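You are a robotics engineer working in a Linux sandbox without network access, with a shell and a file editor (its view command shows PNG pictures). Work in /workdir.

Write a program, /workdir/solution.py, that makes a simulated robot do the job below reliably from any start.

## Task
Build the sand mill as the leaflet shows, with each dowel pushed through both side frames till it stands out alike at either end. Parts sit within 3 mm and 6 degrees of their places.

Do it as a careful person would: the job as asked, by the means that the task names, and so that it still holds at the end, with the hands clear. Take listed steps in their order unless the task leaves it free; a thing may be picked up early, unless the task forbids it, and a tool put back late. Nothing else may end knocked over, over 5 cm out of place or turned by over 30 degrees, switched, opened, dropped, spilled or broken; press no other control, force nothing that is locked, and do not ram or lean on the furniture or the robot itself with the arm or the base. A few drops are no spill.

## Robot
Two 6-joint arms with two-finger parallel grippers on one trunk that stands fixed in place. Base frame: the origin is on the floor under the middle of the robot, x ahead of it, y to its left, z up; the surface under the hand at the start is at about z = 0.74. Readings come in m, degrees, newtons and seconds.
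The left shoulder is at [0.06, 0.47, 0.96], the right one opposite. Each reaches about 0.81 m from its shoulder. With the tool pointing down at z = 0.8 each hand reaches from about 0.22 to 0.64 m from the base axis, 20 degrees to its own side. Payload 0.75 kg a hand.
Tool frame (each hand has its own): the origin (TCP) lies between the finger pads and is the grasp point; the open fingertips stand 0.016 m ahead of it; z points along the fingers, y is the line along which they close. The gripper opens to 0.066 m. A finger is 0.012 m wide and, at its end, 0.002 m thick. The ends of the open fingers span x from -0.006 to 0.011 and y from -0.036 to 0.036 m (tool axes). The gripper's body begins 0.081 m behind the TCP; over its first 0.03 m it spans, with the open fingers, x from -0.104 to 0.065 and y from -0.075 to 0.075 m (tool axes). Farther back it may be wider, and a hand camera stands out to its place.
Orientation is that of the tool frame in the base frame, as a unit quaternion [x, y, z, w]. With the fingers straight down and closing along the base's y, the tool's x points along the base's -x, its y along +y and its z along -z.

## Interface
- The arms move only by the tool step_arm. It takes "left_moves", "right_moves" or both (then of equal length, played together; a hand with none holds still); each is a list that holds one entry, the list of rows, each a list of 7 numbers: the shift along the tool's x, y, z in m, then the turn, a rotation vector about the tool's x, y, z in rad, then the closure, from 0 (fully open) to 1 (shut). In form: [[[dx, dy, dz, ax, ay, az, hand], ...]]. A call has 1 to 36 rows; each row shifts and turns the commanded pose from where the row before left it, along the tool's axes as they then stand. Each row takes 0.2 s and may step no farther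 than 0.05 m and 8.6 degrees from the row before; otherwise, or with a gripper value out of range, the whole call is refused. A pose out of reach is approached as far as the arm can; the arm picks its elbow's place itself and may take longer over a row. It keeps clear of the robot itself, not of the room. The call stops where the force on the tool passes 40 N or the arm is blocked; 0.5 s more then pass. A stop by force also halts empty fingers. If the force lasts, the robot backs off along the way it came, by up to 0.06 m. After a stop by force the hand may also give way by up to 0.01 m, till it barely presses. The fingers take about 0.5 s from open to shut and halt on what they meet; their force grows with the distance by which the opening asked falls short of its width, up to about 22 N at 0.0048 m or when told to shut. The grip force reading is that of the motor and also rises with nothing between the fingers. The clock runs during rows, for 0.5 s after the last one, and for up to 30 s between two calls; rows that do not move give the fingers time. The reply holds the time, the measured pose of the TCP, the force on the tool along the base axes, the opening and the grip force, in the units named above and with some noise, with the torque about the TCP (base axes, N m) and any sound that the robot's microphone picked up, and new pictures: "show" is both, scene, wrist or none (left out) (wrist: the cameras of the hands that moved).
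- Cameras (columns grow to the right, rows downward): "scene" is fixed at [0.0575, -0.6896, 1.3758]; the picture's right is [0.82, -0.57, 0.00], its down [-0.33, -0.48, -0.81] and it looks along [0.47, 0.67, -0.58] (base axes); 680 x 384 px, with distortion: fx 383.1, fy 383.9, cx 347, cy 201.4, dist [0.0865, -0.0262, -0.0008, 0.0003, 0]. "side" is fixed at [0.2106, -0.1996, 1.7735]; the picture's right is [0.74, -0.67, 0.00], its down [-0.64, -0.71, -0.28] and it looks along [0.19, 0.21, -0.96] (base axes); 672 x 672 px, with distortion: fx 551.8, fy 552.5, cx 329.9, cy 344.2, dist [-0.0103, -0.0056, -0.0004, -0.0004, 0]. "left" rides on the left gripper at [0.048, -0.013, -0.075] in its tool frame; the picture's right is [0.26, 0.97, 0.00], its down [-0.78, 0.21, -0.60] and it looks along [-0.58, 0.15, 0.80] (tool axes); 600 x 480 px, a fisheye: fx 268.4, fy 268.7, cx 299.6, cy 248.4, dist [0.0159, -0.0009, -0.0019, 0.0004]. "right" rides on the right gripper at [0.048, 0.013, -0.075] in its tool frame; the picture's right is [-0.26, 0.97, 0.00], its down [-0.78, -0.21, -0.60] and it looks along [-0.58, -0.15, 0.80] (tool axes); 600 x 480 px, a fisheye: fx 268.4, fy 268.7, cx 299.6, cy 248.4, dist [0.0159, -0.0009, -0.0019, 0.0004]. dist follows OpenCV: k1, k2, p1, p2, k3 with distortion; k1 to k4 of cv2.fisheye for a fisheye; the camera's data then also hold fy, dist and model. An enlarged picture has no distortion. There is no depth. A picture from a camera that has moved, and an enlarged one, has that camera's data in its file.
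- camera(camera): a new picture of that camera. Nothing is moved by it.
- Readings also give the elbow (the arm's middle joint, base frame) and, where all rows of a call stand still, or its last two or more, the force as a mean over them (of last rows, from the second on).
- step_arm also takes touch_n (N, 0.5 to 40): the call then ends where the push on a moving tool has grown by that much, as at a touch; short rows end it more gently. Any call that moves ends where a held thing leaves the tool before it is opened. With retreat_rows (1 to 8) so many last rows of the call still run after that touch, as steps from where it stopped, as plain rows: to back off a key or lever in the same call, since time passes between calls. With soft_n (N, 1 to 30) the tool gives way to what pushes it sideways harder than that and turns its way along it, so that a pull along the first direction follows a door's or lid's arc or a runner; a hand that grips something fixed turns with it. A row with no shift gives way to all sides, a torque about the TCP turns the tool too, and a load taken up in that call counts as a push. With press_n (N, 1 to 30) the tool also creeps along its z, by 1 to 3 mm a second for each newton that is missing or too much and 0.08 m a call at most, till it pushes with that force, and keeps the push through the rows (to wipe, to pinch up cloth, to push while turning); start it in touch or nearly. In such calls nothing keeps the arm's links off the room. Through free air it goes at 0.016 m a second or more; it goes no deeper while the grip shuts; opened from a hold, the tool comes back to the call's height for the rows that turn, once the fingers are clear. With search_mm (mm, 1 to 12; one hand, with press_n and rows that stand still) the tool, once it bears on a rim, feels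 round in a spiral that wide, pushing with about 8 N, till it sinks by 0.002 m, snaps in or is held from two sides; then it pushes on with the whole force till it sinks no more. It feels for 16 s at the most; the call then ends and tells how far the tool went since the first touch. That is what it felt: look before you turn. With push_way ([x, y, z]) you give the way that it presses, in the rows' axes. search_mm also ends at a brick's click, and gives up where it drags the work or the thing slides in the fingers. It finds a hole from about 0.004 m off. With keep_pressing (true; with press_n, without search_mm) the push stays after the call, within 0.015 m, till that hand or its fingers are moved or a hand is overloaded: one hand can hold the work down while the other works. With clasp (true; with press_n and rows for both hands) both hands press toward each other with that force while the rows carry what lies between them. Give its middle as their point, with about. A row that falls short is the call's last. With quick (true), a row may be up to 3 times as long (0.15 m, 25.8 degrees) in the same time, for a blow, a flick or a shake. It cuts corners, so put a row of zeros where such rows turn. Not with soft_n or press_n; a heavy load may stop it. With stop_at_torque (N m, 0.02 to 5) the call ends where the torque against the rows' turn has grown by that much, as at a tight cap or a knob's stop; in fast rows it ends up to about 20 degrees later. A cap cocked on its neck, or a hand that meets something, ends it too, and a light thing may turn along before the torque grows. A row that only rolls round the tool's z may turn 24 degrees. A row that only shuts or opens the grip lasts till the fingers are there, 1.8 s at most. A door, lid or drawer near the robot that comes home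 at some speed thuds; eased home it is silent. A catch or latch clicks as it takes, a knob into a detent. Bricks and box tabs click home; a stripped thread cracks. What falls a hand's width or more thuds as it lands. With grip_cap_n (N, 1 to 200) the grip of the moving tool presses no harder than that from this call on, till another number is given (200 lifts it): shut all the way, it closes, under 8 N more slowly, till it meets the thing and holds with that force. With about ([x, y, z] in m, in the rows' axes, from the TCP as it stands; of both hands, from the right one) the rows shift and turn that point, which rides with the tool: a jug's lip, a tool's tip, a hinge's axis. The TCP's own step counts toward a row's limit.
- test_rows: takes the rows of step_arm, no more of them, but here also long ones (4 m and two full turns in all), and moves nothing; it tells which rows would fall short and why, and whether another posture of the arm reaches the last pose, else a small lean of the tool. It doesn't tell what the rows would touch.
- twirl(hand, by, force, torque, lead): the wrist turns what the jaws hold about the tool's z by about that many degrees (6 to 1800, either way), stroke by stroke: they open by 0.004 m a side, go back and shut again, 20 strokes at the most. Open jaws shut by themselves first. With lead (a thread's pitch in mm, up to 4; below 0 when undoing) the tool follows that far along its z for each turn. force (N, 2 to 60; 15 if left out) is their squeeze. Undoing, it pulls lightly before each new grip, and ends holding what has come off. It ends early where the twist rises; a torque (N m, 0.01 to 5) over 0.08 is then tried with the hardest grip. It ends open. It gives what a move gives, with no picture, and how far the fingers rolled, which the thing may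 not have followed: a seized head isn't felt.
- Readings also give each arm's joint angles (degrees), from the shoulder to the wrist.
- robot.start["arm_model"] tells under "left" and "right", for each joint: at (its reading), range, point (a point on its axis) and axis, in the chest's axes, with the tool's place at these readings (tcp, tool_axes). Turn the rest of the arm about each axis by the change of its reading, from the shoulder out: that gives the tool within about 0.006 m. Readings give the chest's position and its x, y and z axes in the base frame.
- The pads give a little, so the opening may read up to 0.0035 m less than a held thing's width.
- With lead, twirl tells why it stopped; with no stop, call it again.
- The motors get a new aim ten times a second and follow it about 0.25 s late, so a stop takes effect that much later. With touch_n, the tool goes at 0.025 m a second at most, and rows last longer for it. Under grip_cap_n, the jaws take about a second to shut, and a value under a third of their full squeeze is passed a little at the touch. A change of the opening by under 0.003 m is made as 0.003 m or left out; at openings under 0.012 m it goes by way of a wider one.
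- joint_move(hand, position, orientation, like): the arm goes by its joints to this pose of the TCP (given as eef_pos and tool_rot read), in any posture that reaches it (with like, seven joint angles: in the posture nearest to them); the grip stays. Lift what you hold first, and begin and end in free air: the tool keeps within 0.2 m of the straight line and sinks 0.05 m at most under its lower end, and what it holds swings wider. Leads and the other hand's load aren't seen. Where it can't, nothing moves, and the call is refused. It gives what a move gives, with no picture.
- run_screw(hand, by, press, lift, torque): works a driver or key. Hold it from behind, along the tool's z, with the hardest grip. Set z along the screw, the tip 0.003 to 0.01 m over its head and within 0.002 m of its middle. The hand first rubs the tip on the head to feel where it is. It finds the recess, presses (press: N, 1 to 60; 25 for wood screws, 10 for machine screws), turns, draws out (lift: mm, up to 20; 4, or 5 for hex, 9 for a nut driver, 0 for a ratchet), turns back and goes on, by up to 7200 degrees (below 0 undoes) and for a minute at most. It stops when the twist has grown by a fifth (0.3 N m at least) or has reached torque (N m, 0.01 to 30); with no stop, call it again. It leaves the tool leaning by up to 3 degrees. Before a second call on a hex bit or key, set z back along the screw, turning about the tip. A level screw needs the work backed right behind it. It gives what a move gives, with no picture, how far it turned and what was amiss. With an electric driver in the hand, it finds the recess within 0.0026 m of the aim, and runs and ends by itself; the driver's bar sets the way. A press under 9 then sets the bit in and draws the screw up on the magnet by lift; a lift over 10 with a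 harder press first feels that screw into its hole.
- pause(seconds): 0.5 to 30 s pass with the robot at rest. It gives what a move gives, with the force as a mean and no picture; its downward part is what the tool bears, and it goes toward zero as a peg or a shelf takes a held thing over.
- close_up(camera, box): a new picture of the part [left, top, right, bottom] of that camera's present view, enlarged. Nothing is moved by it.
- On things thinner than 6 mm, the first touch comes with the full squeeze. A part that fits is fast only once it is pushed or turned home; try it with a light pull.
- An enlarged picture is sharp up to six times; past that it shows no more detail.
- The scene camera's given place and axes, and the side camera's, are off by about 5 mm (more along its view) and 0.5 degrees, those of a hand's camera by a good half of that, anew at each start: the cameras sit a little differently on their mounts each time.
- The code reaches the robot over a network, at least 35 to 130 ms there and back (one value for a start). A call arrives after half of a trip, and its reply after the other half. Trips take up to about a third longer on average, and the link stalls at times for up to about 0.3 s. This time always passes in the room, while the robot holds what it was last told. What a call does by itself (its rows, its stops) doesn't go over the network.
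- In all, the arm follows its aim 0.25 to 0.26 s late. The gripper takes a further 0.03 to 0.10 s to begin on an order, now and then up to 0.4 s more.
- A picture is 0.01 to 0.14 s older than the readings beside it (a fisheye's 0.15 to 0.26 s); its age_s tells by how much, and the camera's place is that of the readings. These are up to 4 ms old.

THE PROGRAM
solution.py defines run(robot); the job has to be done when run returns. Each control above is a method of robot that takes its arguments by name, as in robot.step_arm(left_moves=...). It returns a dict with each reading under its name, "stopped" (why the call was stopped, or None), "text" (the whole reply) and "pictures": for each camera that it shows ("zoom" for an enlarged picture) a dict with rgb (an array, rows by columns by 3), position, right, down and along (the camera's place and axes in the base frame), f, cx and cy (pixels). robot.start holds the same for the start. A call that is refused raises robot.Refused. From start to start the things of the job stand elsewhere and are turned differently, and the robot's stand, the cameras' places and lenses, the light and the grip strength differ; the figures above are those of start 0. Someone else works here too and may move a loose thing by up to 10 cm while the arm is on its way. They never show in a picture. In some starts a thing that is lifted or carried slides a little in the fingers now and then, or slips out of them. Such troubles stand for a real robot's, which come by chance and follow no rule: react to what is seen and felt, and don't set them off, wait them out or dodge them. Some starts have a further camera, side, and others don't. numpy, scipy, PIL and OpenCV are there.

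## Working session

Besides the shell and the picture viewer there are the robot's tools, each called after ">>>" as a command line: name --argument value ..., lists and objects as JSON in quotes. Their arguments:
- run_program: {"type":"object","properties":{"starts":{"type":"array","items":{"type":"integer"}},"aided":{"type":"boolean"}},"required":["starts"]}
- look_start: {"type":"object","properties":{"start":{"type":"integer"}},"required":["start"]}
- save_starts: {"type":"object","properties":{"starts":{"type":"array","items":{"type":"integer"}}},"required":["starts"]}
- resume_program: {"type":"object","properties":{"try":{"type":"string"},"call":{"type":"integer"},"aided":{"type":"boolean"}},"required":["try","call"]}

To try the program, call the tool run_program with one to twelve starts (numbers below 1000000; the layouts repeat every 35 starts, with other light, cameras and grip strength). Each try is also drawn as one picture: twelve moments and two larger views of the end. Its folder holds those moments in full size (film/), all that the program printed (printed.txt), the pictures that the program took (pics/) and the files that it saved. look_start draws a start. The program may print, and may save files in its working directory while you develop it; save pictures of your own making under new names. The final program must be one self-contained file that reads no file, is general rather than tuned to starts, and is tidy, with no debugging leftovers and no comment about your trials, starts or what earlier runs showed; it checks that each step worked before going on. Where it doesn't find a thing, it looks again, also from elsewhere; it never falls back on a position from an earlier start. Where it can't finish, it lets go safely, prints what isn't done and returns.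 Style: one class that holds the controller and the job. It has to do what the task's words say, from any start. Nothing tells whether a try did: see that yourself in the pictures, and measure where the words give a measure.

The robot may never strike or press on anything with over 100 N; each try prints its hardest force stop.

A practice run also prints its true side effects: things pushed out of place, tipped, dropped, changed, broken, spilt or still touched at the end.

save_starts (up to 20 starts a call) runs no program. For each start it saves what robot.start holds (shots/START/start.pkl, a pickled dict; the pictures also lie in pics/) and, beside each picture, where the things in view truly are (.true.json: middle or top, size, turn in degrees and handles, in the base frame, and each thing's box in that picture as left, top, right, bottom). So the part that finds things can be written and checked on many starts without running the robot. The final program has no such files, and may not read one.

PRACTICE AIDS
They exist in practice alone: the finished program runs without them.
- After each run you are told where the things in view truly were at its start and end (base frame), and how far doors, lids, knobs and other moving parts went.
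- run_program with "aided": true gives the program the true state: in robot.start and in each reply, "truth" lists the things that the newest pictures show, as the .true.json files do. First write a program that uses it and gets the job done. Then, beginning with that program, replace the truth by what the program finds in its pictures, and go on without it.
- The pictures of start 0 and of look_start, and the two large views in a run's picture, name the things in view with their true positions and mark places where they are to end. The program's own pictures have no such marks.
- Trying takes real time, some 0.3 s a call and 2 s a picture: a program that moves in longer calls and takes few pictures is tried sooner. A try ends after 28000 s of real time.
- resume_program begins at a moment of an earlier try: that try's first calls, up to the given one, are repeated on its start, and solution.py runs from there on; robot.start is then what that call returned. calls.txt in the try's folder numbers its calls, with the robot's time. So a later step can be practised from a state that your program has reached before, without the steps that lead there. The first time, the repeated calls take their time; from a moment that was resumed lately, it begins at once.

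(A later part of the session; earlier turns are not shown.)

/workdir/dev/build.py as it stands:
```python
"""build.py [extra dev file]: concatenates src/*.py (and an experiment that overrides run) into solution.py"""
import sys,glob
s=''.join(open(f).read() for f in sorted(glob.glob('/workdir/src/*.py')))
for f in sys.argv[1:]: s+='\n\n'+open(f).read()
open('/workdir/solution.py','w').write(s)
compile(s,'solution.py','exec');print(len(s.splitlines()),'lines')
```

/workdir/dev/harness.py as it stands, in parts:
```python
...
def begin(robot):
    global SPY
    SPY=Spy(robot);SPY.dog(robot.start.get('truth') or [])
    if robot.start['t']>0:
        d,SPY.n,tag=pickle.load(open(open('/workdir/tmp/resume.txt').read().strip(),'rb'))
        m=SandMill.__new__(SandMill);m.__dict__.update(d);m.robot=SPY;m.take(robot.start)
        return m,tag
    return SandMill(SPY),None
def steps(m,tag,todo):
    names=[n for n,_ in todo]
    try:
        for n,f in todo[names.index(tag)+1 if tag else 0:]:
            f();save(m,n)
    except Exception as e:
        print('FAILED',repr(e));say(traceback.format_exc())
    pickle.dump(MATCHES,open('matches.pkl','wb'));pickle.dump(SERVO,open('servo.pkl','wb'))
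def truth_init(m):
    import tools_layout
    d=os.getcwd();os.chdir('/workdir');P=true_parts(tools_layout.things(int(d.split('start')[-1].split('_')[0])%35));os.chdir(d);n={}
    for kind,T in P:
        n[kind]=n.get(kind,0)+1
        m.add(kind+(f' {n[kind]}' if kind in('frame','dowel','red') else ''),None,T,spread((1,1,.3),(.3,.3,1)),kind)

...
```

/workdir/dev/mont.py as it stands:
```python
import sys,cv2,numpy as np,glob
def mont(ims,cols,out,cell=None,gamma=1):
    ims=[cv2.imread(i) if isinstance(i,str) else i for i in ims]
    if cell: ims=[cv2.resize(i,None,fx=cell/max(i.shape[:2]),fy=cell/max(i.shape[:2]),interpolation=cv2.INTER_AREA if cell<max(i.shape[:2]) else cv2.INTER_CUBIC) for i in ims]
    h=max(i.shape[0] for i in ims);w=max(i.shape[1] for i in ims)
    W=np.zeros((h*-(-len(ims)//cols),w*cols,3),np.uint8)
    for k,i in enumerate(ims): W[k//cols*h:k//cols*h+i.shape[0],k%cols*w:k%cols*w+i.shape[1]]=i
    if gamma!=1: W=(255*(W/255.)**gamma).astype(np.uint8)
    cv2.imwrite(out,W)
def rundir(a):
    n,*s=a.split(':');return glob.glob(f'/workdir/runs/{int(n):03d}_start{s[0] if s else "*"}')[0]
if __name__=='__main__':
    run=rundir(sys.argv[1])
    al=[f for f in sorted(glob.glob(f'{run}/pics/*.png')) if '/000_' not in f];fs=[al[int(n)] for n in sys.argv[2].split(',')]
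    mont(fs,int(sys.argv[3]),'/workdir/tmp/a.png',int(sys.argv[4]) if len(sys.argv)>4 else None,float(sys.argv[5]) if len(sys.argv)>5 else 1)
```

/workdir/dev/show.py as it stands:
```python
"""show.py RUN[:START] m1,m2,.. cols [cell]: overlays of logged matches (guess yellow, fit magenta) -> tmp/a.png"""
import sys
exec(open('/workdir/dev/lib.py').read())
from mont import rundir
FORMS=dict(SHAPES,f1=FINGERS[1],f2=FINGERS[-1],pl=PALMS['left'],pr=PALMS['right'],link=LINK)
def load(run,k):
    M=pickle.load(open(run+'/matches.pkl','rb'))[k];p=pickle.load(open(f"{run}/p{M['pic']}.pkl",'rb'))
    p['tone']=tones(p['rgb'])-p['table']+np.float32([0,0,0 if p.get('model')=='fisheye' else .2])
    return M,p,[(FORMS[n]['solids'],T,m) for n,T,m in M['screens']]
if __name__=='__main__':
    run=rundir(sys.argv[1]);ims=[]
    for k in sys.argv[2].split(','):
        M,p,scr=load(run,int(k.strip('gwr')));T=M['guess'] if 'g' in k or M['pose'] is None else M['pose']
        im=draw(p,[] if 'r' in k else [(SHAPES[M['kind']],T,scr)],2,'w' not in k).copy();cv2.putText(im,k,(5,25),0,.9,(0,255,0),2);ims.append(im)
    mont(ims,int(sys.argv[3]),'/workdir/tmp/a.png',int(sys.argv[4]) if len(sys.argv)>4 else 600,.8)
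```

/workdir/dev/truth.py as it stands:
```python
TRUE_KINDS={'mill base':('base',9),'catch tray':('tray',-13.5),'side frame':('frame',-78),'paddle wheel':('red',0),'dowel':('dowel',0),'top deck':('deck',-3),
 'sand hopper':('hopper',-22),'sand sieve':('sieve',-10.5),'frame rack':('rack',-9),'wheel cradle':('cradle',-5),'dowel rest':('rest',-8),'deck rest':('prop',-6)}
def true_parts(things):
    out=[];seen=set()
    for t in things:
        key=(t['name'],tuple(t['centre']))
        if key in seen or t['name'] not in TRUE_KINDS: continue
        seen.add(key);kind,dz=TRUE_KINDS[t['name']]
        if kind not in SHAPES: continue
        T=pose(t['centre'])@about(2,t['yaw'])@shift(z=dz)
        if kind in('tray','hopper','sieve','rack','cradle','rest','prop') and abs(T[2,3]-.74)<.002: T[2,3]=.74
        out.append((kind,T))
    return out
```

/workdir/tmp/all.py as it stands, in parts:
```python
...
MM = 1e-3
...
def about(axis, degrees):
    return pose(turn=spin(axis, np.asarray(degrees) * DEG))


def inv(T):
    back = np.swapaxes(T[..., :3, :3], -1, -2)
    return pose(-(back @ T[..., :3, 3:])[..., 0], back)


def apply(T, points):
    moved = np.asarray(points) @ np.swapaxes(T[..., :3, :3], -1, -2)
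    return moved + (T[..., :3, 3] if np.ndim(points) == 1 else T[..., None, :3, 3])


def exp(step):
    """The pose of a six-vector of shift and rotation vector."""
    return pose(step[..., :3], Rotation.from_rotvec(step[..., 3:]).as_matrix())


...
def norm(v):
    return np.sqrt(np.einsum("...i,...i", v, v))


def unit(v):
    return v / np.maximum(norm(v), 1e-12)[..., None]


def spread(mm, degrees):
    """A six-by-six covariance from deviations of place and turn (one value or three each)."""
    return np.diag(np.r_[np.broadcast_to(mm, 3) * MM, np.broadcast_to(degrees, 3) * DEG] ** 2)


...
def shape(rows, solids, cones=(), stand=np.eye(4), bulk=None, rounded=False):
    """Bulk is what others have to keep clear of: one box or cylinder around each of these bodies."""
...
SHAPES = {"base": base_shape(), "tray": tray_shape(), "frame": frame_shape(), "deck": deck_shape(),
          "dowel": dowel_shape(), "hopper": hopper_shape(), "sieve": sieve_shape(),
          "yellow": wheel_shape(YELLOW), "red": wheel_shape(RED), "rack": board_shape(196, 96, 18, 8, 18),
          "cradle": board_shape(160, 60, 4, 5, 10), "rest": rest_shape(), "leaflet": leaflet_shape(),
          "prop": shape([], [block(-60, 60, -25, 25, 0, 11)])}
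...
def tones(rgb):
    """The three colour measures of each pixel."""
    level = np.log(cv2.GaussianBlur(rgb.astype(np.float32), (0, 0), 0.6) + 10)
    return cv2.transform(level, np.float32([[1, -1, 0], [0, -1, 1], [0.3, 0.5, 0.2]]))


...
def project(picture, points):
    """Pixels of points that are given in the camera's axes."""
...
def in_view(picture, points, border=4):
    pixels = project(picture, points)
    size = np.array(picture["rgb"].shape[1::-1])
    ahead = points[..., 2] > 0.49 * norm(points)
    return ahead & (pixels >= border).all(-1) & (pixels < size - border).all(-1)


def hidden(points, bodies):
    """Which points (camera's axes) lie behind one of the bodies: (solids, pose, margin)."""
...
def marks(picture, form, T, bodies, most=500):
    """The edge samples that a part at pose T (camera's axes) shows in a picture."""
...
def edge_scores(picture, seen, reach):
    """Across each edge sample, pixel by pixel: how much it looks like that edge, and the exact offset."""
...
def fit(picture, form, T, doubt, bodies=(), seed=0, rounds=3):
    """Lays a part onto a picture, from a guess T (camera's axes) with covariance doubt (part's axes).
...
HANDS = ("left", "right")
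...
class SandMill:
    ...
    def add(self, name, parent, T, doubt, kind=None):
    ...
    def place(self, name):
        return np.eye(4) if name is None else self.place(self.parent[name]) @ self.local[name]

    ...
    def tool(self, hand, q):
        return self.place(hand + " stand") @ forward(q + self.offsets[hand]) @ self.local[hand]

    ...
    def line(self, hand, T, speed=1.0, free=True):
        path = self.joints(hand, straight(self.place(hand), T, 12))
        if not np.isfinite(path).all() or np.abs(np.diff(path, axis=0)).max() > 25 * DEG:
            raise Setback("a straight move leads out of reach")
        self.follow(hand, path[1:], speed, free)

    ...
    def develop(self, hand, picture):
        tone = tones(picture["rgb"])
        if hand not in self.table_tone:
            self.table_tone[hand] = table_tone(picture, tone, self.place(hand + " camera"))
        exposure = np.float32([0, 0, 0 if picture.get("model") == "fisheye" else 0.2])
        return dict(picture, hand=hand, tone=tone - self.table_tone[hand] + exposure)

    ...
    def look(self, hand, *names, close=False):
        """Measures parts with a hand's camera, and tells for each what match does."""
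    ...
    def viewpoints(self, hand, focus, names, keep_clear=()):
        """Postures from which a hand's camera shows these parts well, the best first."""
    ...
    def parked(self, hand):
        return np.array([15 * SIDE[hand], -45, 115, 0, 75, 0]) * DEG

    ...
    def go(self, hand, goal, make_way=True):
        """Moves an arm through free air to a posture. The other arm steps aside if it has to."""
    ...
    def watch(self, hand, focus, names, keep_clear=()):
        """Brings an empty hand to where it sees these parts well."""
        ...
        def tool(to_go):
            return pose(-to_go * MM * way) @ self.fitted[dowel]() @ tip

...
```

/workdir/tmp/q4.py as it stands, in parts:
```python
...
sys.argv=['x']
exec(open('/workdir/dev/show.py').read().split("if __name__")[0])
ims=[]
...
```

```bash
cd /workdir && cat > tmp/r1.py <<'EOF'
import sys
sys.argv=['x']
exec(open('/workdir/dev/show.py').read().split("if __name__")[0])
rows={}
for run in sorted(glob.glob('runs/02[3-9]_*')):
    try: MM_=pickle.load(open(run+'/matches.pkl','rb'))
    except Exception: continue
    last=None
    for k,M in enumerate(MM_):
        if not M['out'] or M['pose'] is None: continue
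        if last!=M['pic']:
            p=pickle.load(open(f"{run}/p{M['pic']}.pkl",'rb'));p['tone']=tones(p['rgb'])-p['table']+np.float32([0,0,0 if p.get('model')=='fisheye' else .2]);last=M['pic']
        scr=[(FORMS[n]['solids'],T,m) for n,T,m in M['screens']]
        s=marks(p,SHAPES[M['kind']],M['pose'],scr,10000)
        if s is None: continue
        sc,off=edge_scores(p,s,4);at=(sc*np.exp(-.5*(off/1.5)**2)).argmax(1);i=np.arange(len(at))
        ok=(sc[i,at]>.4)&(np.abs(off[i,at])<2.5)
        push=s['rate'][:,:3]
        rows.setdefault(M['kind'],[]).append(np.c_[s['point']/MM,unit(push),norm(push)*MM,off[i,at],s['inner'],s['outer'],np.full(len(i),p.get('model')!='fisheye'),s['weight']][ok])
rows={k:np.vstack(v) for k,v in rows.items()}
pickle.dump(rows,open('tmp/resid.pkl','wb'))
for k,r in rows.items():
    for z in(0,1):
        a=r[r[:,10]==z]
        for io in sorted({(int(x),int(y)) for x,y in a[:,8:10]}):
            b=a[(a[:,8]==io[0])&(a[:,9]==io[1])]
            if len(b)>100: print(k,'zoom' if z else 'raw',io,len(b),'px %.2f sd %.2f  px/mm %.1f'%(b[:,7].mean(),b[:,7].std(),b[:,6].mean()))
EOF
python3 tmp/r1.py
```

```text
frame raw (2, -1) 15953 px 0.13 sd 0.72  px/mm 1.8
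frame raw (2, 2) 417 px -0.19 sd 0.48  px/mm 3.6
frame raw (2, 3) 7871 px 0.09 sd 0.54  px/mm 1.9
frame raw (3, -1) 19587 px -0.02 sd 0.67  px/mm 1.8
frame raw (3, 2) 3445 px -0.13 sd 0.52  px/mm 2.4
frame zoom (2, -1) 146 px 0.16 sd 0.76  px/mm 2.7
frame zoom (3, -1) 1041 px -0.06 sd 0.63  px/mm 2.2
frame zoom (3, 2) 156 px -0.23 sd 0.37  px/mm 2.6
base raw (1, -1) 8256 px 0.07 sd 0.26  px/mm 1.3
base raw (1, 3) 2657 px 0.10 sd 0.11  px/mm 1.4
base raw (3, -1) 750 px -0.12 sd 0.13  px/mm 1.3
base raw (3, 1) 297 px -0.15 sd 0.10  px/mm 1.4
base zoom (1, -1) 1493 px 0.10 sd 0.22  px/mm 2.3
base zoom (1, 3) 748 px 0.10 sd 0.10  px/mm 3.0
base zoom (3, -1) 241 px -0.13 sd 0.12  px/mm 3.2
yellow raw (5, -1) 4969 px 0.09 sd 0.57  px/mm 2.1
yellow raw (5, 5) 825 px -0.38 sd 0.57  px/mm 2.5
yellow zoom (5, -1) 1977 px 0.00 sd 0.68  px/mm 7.0
yellow zoom (5, 5) 750 px -0.30 sd 0.88  px/mm 7.3
red raw (6, -1) 670 px 0.09 sd 0.64  px/mm 1.6
red zoom (6, -1) 627 px -0.00 sd 0.74  px/mm 6.8
red zoom (6, 6) 259 px -0.07 sd 0.92  px/mm 7.0
dowel raw (10, -1) 5240 px -0.07 sd 0.42  px/mm 2.3
dowel raw (10, 10) 128 px 0.14 sd 0.68  px/mm 2.4
dowel zoom (10, -1) 1265 px 0.02 sd 0.36  px/mm 5.4
```

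```bash
cd /workdir && cat > tmp/r2.py <<'EOF'
import pickle,numpy as np,cv2,sys
R=pickle.load(open('tmp/resid.pkl','rb'));r=R['frame']
# in-plane residual per sample, split by inner material (face=2 / side=3)
S=5.2;W=np.full((int(190*S),int(200*S)*2,3),255,np.uint8)
for col,inner in enumerate((2,3)):
    a=r[(r[:,8]==inner)]
    keys=np.round(a[:,[0,2]],1);u,inv=np.unique(keys,axis=0,return_inverse=True);inv=inv.ravel()
    for k,(x,z) in enumerate(u):
        b=a[inv==k]
        if len(b)<6: continue
        n=b[:,[3,5]];mm=b[:,7]/b[:,6]
        d=np.linalg.solve(n.T@n+np.eye(2)*.15*len(b)/3,n.T@mm)*1.1
        c=np.array([(x+100)*S+col*200*S,(175-z)*S]);e=c+np.array([d[0],-d[1]])*S*12
        cv2.circle(W,tuple(c.astype(int)),2,(0,0,0),-1);cv2.line(W,tuple(c.astype(int)),tuple(e.astype(int)),(0,0,255),1,cv2.LINE_AA)
cv2.imwrite('tmp/a.png',W)
EOF
python3 tmp/r2.py
```

```text
(no output)
```

View /workdir/tmp/a.png

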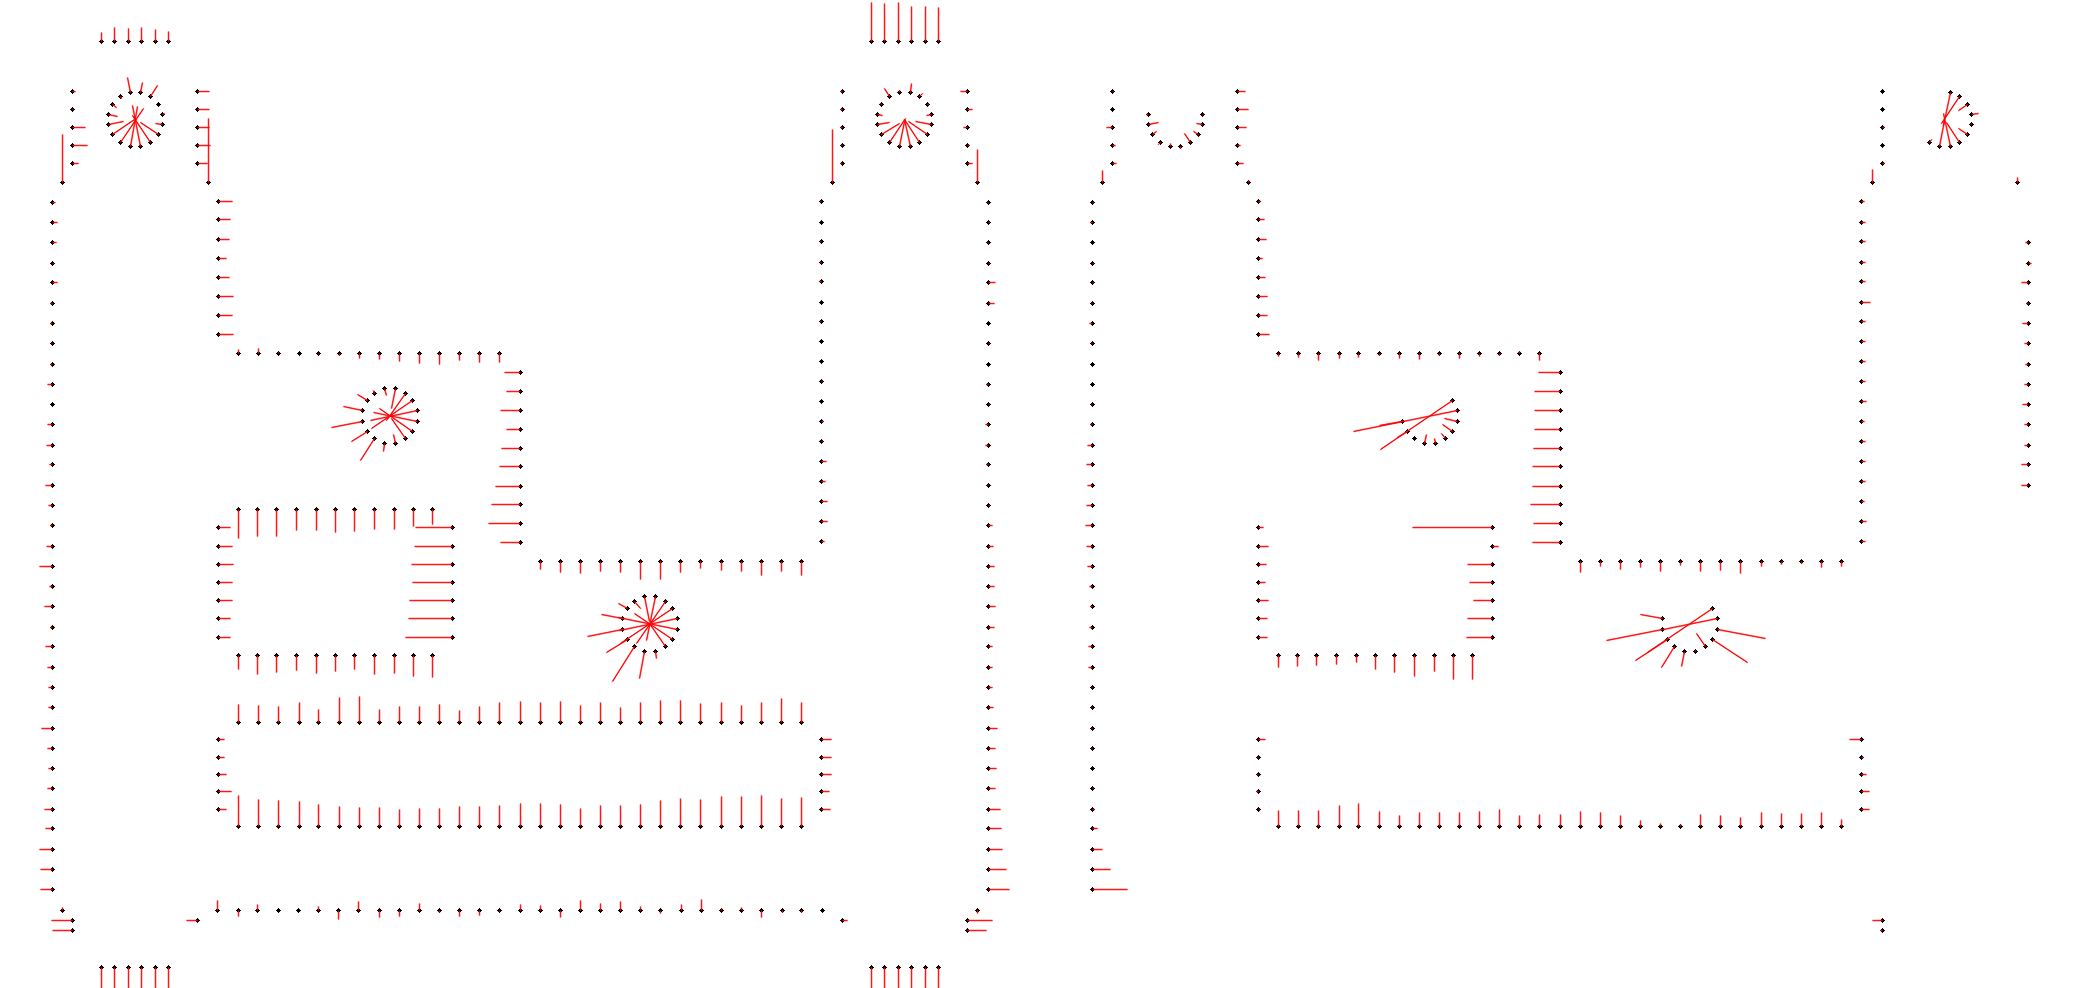

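```bash
cd /workdir && cat > tmp/r3.py <<'EOF'
import sys
sys.argv=['x']
exec(open('/workdir/dev/show.py').read().split("if __name__")[0])
S=10;xs=np.arange(-95,95,1/S);zs=np.arange(172,-15,-1/S);acc=np.zeros((len(zs),len(xs),3));wsum=np.zeros((len(zs),len(xs)))+1e-9;n=0
g=np.stack(np.meshgrid(xs[::5],zs[::5]),-1)
for run in sorted(glob.glob('runs/02[3-9]_*')):
    try: MM_=pickle.load(open(run+'/matches.pkl','rb'))
    except Exception: continue
    for k,M in enumerate(MM_):
        if not M['out'] or M['kind']!='frame': continue
        T=M['pose'];eye=inv(T)[:3,3]/MM
        if abs(eye[1])<.55*norm(eye-[0,0,70]): continue
        p=pickle.load(open(f"{run}/p{M['pic']}.pkl",'rb'));scr=[(FORMS[n_]['solids'],T_,m) for n_,T_,m in M['screens']]
        P=apply(T,np.stack([g[...,0],np.full(g.shape[:2],3*np.sign(eye[1])),g[...,1]],-1).reshape(-1,3)*MM)
        front=[b for b in scr if b[0] is not SHAPES['frame']['solids'] or norm(b[1][:3,3])<norm(T[:3,3])]
        w=(in_view(p,P)&~hidden(P,front))*(p['f']/norm(P)*MM*abs(eye[1])*MM/norm(P))**4
        px=project(p,P).reshape(*g.shape).astype(np.float32);up=lambda a:cv2.warpAffine(a,np.float32([[.2,0,0],[0,.2,0]]),(len(xs),len(zs)),flags=cv2.INTER_LINEAR|cv2.WARP_INVERSE_MAP,borderMode=cv2.BORDER_REPLICATE)
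        im=cv2.remap(p['rgb'].astype(np.float32),up(px),None,cv2.INTER_CUBIC);w=up(w.reshape(g.shape[:2]).astype(np.float32))
        acc+=im*w[...,None];wsum+=w;n+=1
im=np.clip(acc/wsum[...,None]*1.4,0,255).astype(np.uint8)[:,:,::-1].copy();print(n)
for e in SHAPES['frame']['edges']:
    cv2.circle(im,(int(round((e[0]/MM+95)*S)),int(round((172-e[2]/MM)*S))),1,(255,0,255),-1)
cv2.imwrite('tmp/a.png',im)
EOF
python3 tmp/r3.py
```

```text
82
```

View /workdir/tmp/a.png

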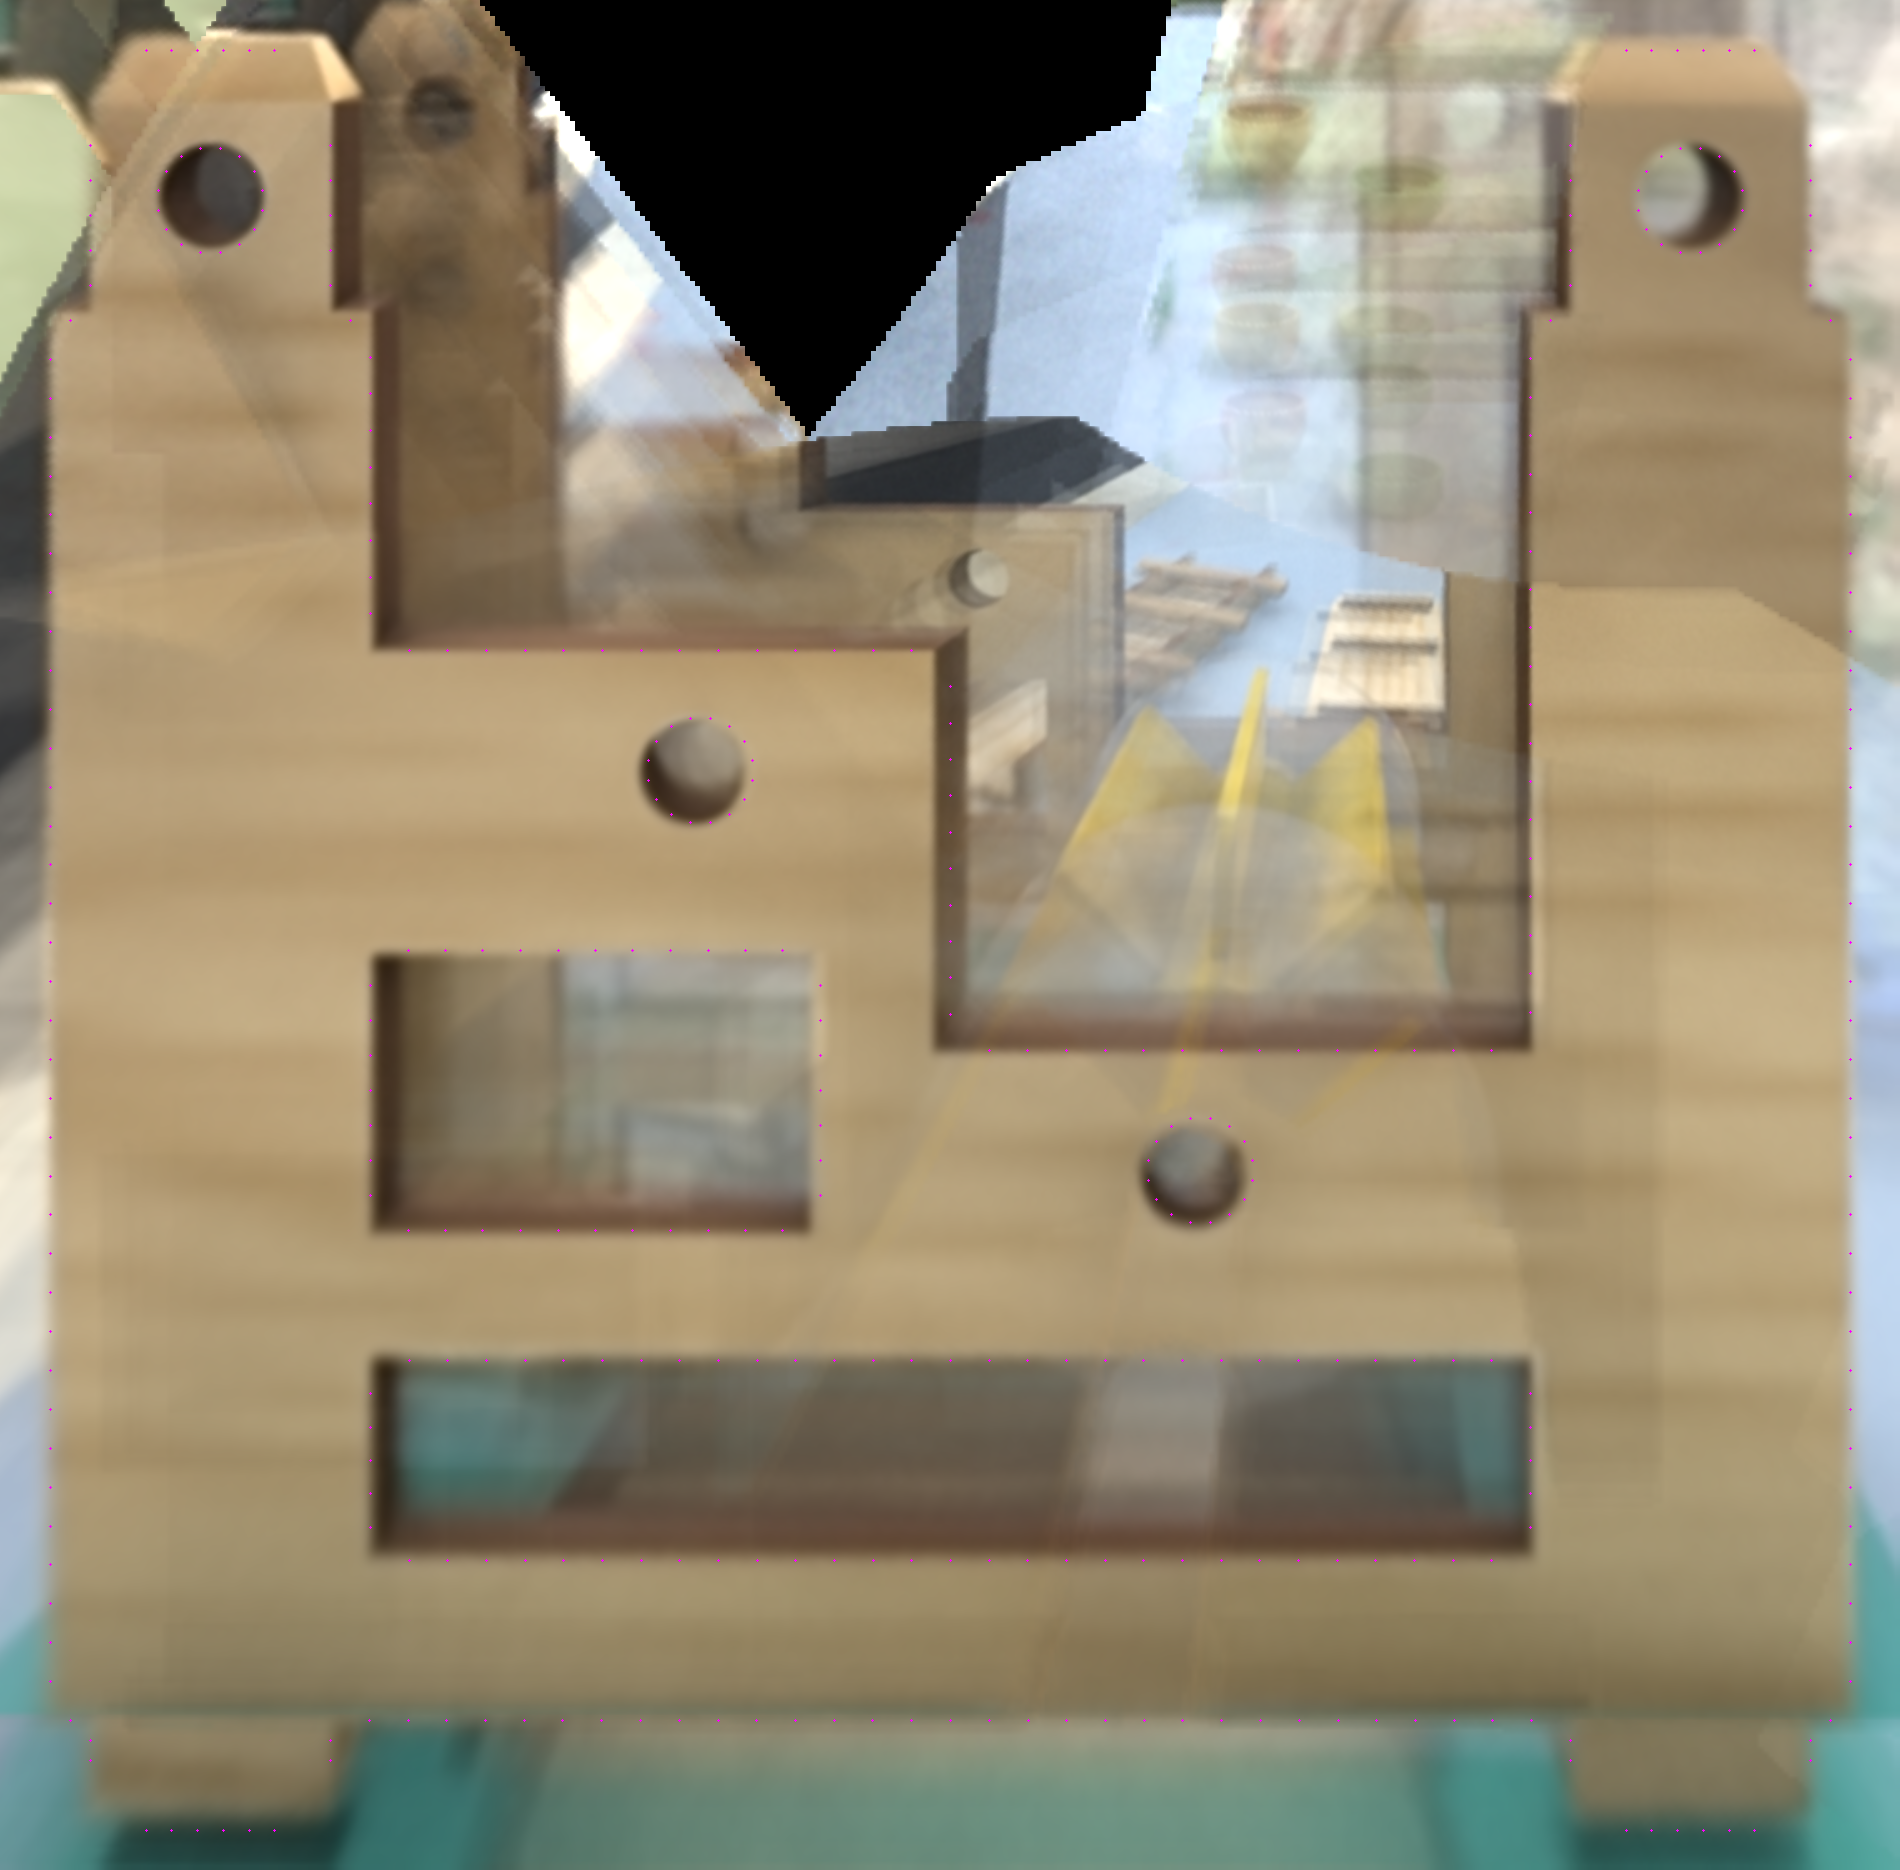

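```bash
cd /workdir && cat > dev/x_cal.py <<'EOF'
exec(open('/workdir/dev/harness.py').read())
def run(robot):
    m,tag=begin(robot)
    def init():
        truth_init(m)
        for h in HANDS: m.go(h,m.parked(h))
        for h in HANDS:
            m.watch(h,m.place('base')[:3,3],['base']);m.look(h,'base',close=True);m.go(h,m.parked(h))
        for n in('red 1','red 2'):
            h='right';m.watch(h,m.place(n)[:3,3],[n]);p=m.develop(h,m.robot.camera(camera=h)['pictures'][h]);R=[]
            for k in('red','yellow'):
                for a in(0,15,30):
                    f=fit(p,SHAPES[k],inv(m.place(h+' camera'))@m.place(n)@about(1,a),spread(2,(1,8,1)));R.append((f['share'],k,a,f['pose']))
            _,k,a,T=max(R,key=lambda r:r[0]);del m.kind[n];m.add(k,None,m.place(h+' camera')@T,spread(2,3),k);m.look(h,k,close=True)
    def tour(n,count):
        for h in HANDS:
            P=SHAPES[m.kind[n]]['points'];Q=m.viewpoints(h,apply(m.place(n),P.mean(0)),[n]);seen=[]
            for q in Q[:30]:
                d=unit((m.tool(h,q)@m.local[h+' camera'])[:3,3]-m.place(n)[:3,3])
                if any(d@e>.88 for e in seen) or len(seen)>=count: continue
                try: m.go(h,q)
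                except Setback: continue
                seen.append(d);m.look(h,n,close=True)
            m.go(h,m.parked(h))
    steps(m,tag,[('init',init)]+[(n,lambda n=n:tour(n,3)) for n in('yellow','red','dowel 1','deck','hopper','sieve','tray','frame 1','frame 2','rest','cradle','rack') if n in('yellow','red') or True])
EOF
python3 dev/build.py dev/x_cal.py
```

```text
1683 lines
```

>>> run_program --starts '[3,43]' --aided true

```text
start 3: the program ran to its end; ended at 371 s after 164 calls; force stops 0; side effects: none; picture: runs/030_start3/film.png
truly, at the start (base frame, m): mill base middle [0.363, -0.075, 0.749], turned -1.0 degrees; catch tray middle [0.322, 0.147, 0.753], turned 10.0 degrees; side frame middle [0.616, 0.26, 0.836], turned -89.0 degrees; side frame middle [0.562, 0.259, 0.836], turned -89.0 degrees; paddle wheel middle [0.442, 0.037, 0.768], turned -67.0 degrees; paddle wheel middle [0.568, -0.096, 0.768], turned 69.0 degrees; dowel middle [0.269, -0.219, 0.755], turned -75.0 degrees; dowel middle [0.28, -0.261, 0.755], turned -75.0 degrees; dowel middle [0.292, -0.304, 0.755], turned -75.0 degrees; dowel middle [0.303, -0.346, 0.755], turned -75.0 degrees; top deck middle [0.524, -0.309, 0.755], turned -69.0 degrees; sand hopper middle [0.364, 0.425, 0.762], turned -180.0 degrees; sand sieve middle [0.441, 0.375, 0.75], turned -111.0 degrees; dowel rest middle [0.286, -0.282, 0.748], turned -75.0 degrees; wheel cradle middle [0.405, -0.27, 0.745], turned -90.0 degrees; frame rack middle [0.589, 0.26, 0.749], turned -89.0 degrees
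truly, at the end (base frame, m): mill base middle [0.363, -0.075, 0.749], turned -1.0 degrees; catch tray middle [0.322, 0.147, 0.753], turned 10.0 degrees; side frame middle [0.616, 0.26, 0.836], turned -89.0 degrees; side frame middle [0.562, 0.259, 0.836], turned -89.0 degrees; paddle wheel middle [0.442, 0.037, 0.768], turned -67.0 degrees; paddle wheel middle [0.568, -0.096, 0.768], turned 69.0 degrees; dowel middle [0.269, -0.219, 0.755], turned -75.0 degrees; dowel middle [0.28, -0.261, 0.755], turned -75.0 degrees; dowel middle [0.292, -0.304, 0.755], turned -75.0 degrees; dowel middle [0.303, -0.346, 0.755], turned -75.0 degrees; top deck middle [0.524, -0.309, 0.755], turned -69.0 degrees; sand hopper middle [0.364, 0.425, 0.762], turned -180.0 degrees; sand sieve middle [0.441, 0.375, 0.75], turned -111.0 degrees
saved init call 18 t 38.9
saved yellow call 35 t 70.0
saved red call 53 t 107.5
saved dowel 1 call 64 t 134.3
saved deck call 79 t 171.3
saved hopper call 86 t 180.9
saved sieve call 96 t 194.2
saved tray call 107 t 218.4
saved frame 1 call 114 t 240.2
saved frame 2 call 124 t 267.9
saved rest call 134 t 296.1
saved cradle call 148 t 328.4
saved rack call 164 t 370.7

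start 43: the program ran to its end; ended at 393 s after 173 calls; force stops 0; side effects: none; picture: runs/030_start43/film.png
truly, at the start (base frame, m): mill base middle [0.416, 0.056, 0.749], turned 137.0 degrees; catch tray middle [0.62, 0.07, 0.753], turned -5.0 degrees; side frame middle [0.567, 0.285, 0.836], turned -90.0 degrees; side frame middle [0.513, 0.285, 0.836], turned -90.0 degrees; paddle wheel middle [0.528, -0.334, 0.768], turned -73.0 degrees; paddle wheel middle [0.521, -0.138, 0.768], turned -39.0 degrees; dowel middle [0.339, -0.229, 0.755], turned -82.0 degrees; dowel middle [0.345, -0.273, 0.755], turned -82.0 degrees; dowel middle [0.352, -0.316, 0.755], turned -82.0 degrees; dowel middle [0.358, -0.36, 0.755], turned -82.0 degrees; top deck middle [0.616, -0.286, 0.755], turned -91.0 degrees; sand hopper middle [0.748, 0.259, 0.762], turned -22.0 degrees; sand sieve middle [0.434, 0.235, 0.75], turned -18.0 degrees; dowel rest middle [0.348, -0.294, 0.748], turned -82.0 degrees; wheel cradle middle [0.455, -0.27, 0.745], turned -90.0 degrees; frame rack middle [0.54, 0.285, 0.749], turned -90.0 degrees
truly, at the end (base frame, m): mill base middle [0.416, 0.056, 0.749], turned 137.0 degrees; catch tray middle [0.62, 0.07, 0.753], turned -5.0 degrees; side frame middle [0.567, 0.285, 0.836], turned -90.0 degrees; side frame middle [0.513, 0.285, 0.836], turned -90.0 degrees; paddle wheel middle [0.528, -0.334, 0.768], turned -73.0 degrees; paddle wheel middle [0.521, -0.138, 0.768], turned -39.0 degrees; dowel middle [0.339, -0.229, 0.755], turned -82.0 degrees; dowel middle [0.345, -0.273, 0.755], turned -82.0 degrees; dowel middle [0.352, -0.316, 0.755], turned -82.0 degrees; dowel middle [0.358, -0.36, 0.755], turned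 -82.0 degrees; top deck middle [0.616, -0.286, 0.755], turned -91.0 degrees; sand hopper middle [0.748, 0.259, 0.762], turned -22.0 degrees; sand sieve middle [0.434, 0.235, 0.75], turned -18.0 degrees
saved init call 18 t 38.1
saved yellow call 32 t 75.8
saved red call 49 t 113.9
saved dowel 1 call 63 t 143.9
saved deck call 73 t 159.6
saved hopper call 89 t 193.1
saved sieve call 108 t 231.6
saved tray call 124 t 269.5
saved frame 1 call 136 t 302.5
saved frame 2 call 149 t 335.0
saved rest call 159 t 361.3
saved cradle call 173 t 393.0
FAILED KeyError('rack')
```

```bash
cd /workdir && python3 - <<'EOF'
import pickle
for s in('3','43'):
    M=pickle.load(open(f'runs/030_start{s}/matches.pkl','rb'));o={}
    for k,m in enumerate(M):
        z=pickle.load(open(f"runs/030_start{s}/p{m['pic']}.pkl",'rb')).get('model')!='fisheye'
        o.setdefault(m['name'],[]).append(f"{k}{'z' if z else ''}{'' if m['out'] else '!'}")
    print(s,{k:' '.join(v) for k,v in o.items()})
EOF
grep -E "m[0-9]+ p" runs/030_start3/log.txt | awk '{print $3,$5,$6,$(NF-12),$0}' | sed -E 's/.*\] +(m[0-9]+) p[0-9]+ (\S+) ([a-z 0-9]+): (\S+).*sh (\S+).*/\1 \2 \3 \5/' | tr '\n' ';' | cut -c1-2500
```

```text
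3 {'base': '0 1', 'yellow': '2 3z 6 7z 8 9z 10 11z 12 13z 14 15z', 'red': '4 5z 16 17z 18 19z 20 21z 22 23z 24 25z', 'dowel 1': '26 27z 28 29z 30 31z', 'deck': '32 33z 34 35z 36 37 38z', 'hopper': '39 40z 41!', 'sieve': '42 43z 44 45z 46!', 'tray': '47 48z 49 50z 51 52z', 'frame 1': '53 54 55z', 'frame 2': '56 57 58z 59 60z', 'rest': '61 62z 63 64z 65', 'cradle': '66 67z 68 69z 70 71z 72 73z', 'rack': '74 75 76z 77 78z 79 80z'}
43 {'base': '0 1', 'yellow': '2 3z 6 7z 8 9z 10 11z', 'red': '4 5z 12 13z 14 15z 16 17z 18 19z 20 21z', 'dowel 1': '22 23z 24 25z 26 27z 28 29z', 'deck': '30! 31 32z 33 34z', 'hopper': '35 36z 37 38z 39 40z 41!', 'sieve': '42 43z 44 45z 46 47z 48 49z 50 51z', 'tray': '52 53z 54 55z 56 57z 58 59z', 'frame 1': '60 61 62z 63 64z', 'frame 2': '65 66 67z 68 69z 70 71z', 'rest': '72 73z 74 75z 76', 'cradle': '77 78z 79 80z 81 82z 83 84z'}
m0 l base 0.83;m1 r base 0.83;m2 r yellow 0.75;m3 rz yellow 0.78;m4 r red 0.77;m5 rz red 0.65;m6 l yellow 0.75;m7 lz yellow 0.76;m8 l yellow 0.69;m9 lz yellow 0.68;m10 r yellow 0.72;m11 rz yellow 0.67;m12 r yellow 0.88;m13 rz yellow 0.82;m14 r yellow 0.74;m15 rz yellow 0.73;m16 l red 0.71;m17 lz red 0.68;m18 l red 0.68;m19 lz red 0.68;m20 l red 0.65;m21 lz red 0.69;m22 r red 0.71;m23 rz red 0.73;m24 r red 0.67;m25 rz red 0.80;m26 l dowel 1 0.53;m27 lz dowel 1 0.74;m28 l dowel 1 0.48;m29 lz dowel 1 0.78;m30 r dowel 1 0.60;m31 rz dowel 1 0.81;m32 l deck 0.77;m33 lz deck 0.77;m34 l deck 0.68;m35 lz deck 0.80;m36 r deck 0.77;m37 r deck 0.75;m38 rz deck 0.85;m39 l hopper 0.86;m40 lz hopper 0.89;awk: cmd. line:1: (FILENAME=- FNR=42) fatal: attempt to access field -5
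```

```bash
cd /workdir && python3 dev/show.py 30:3 7,11,13,19,23,31 3 660
```

```text
(no output)
```

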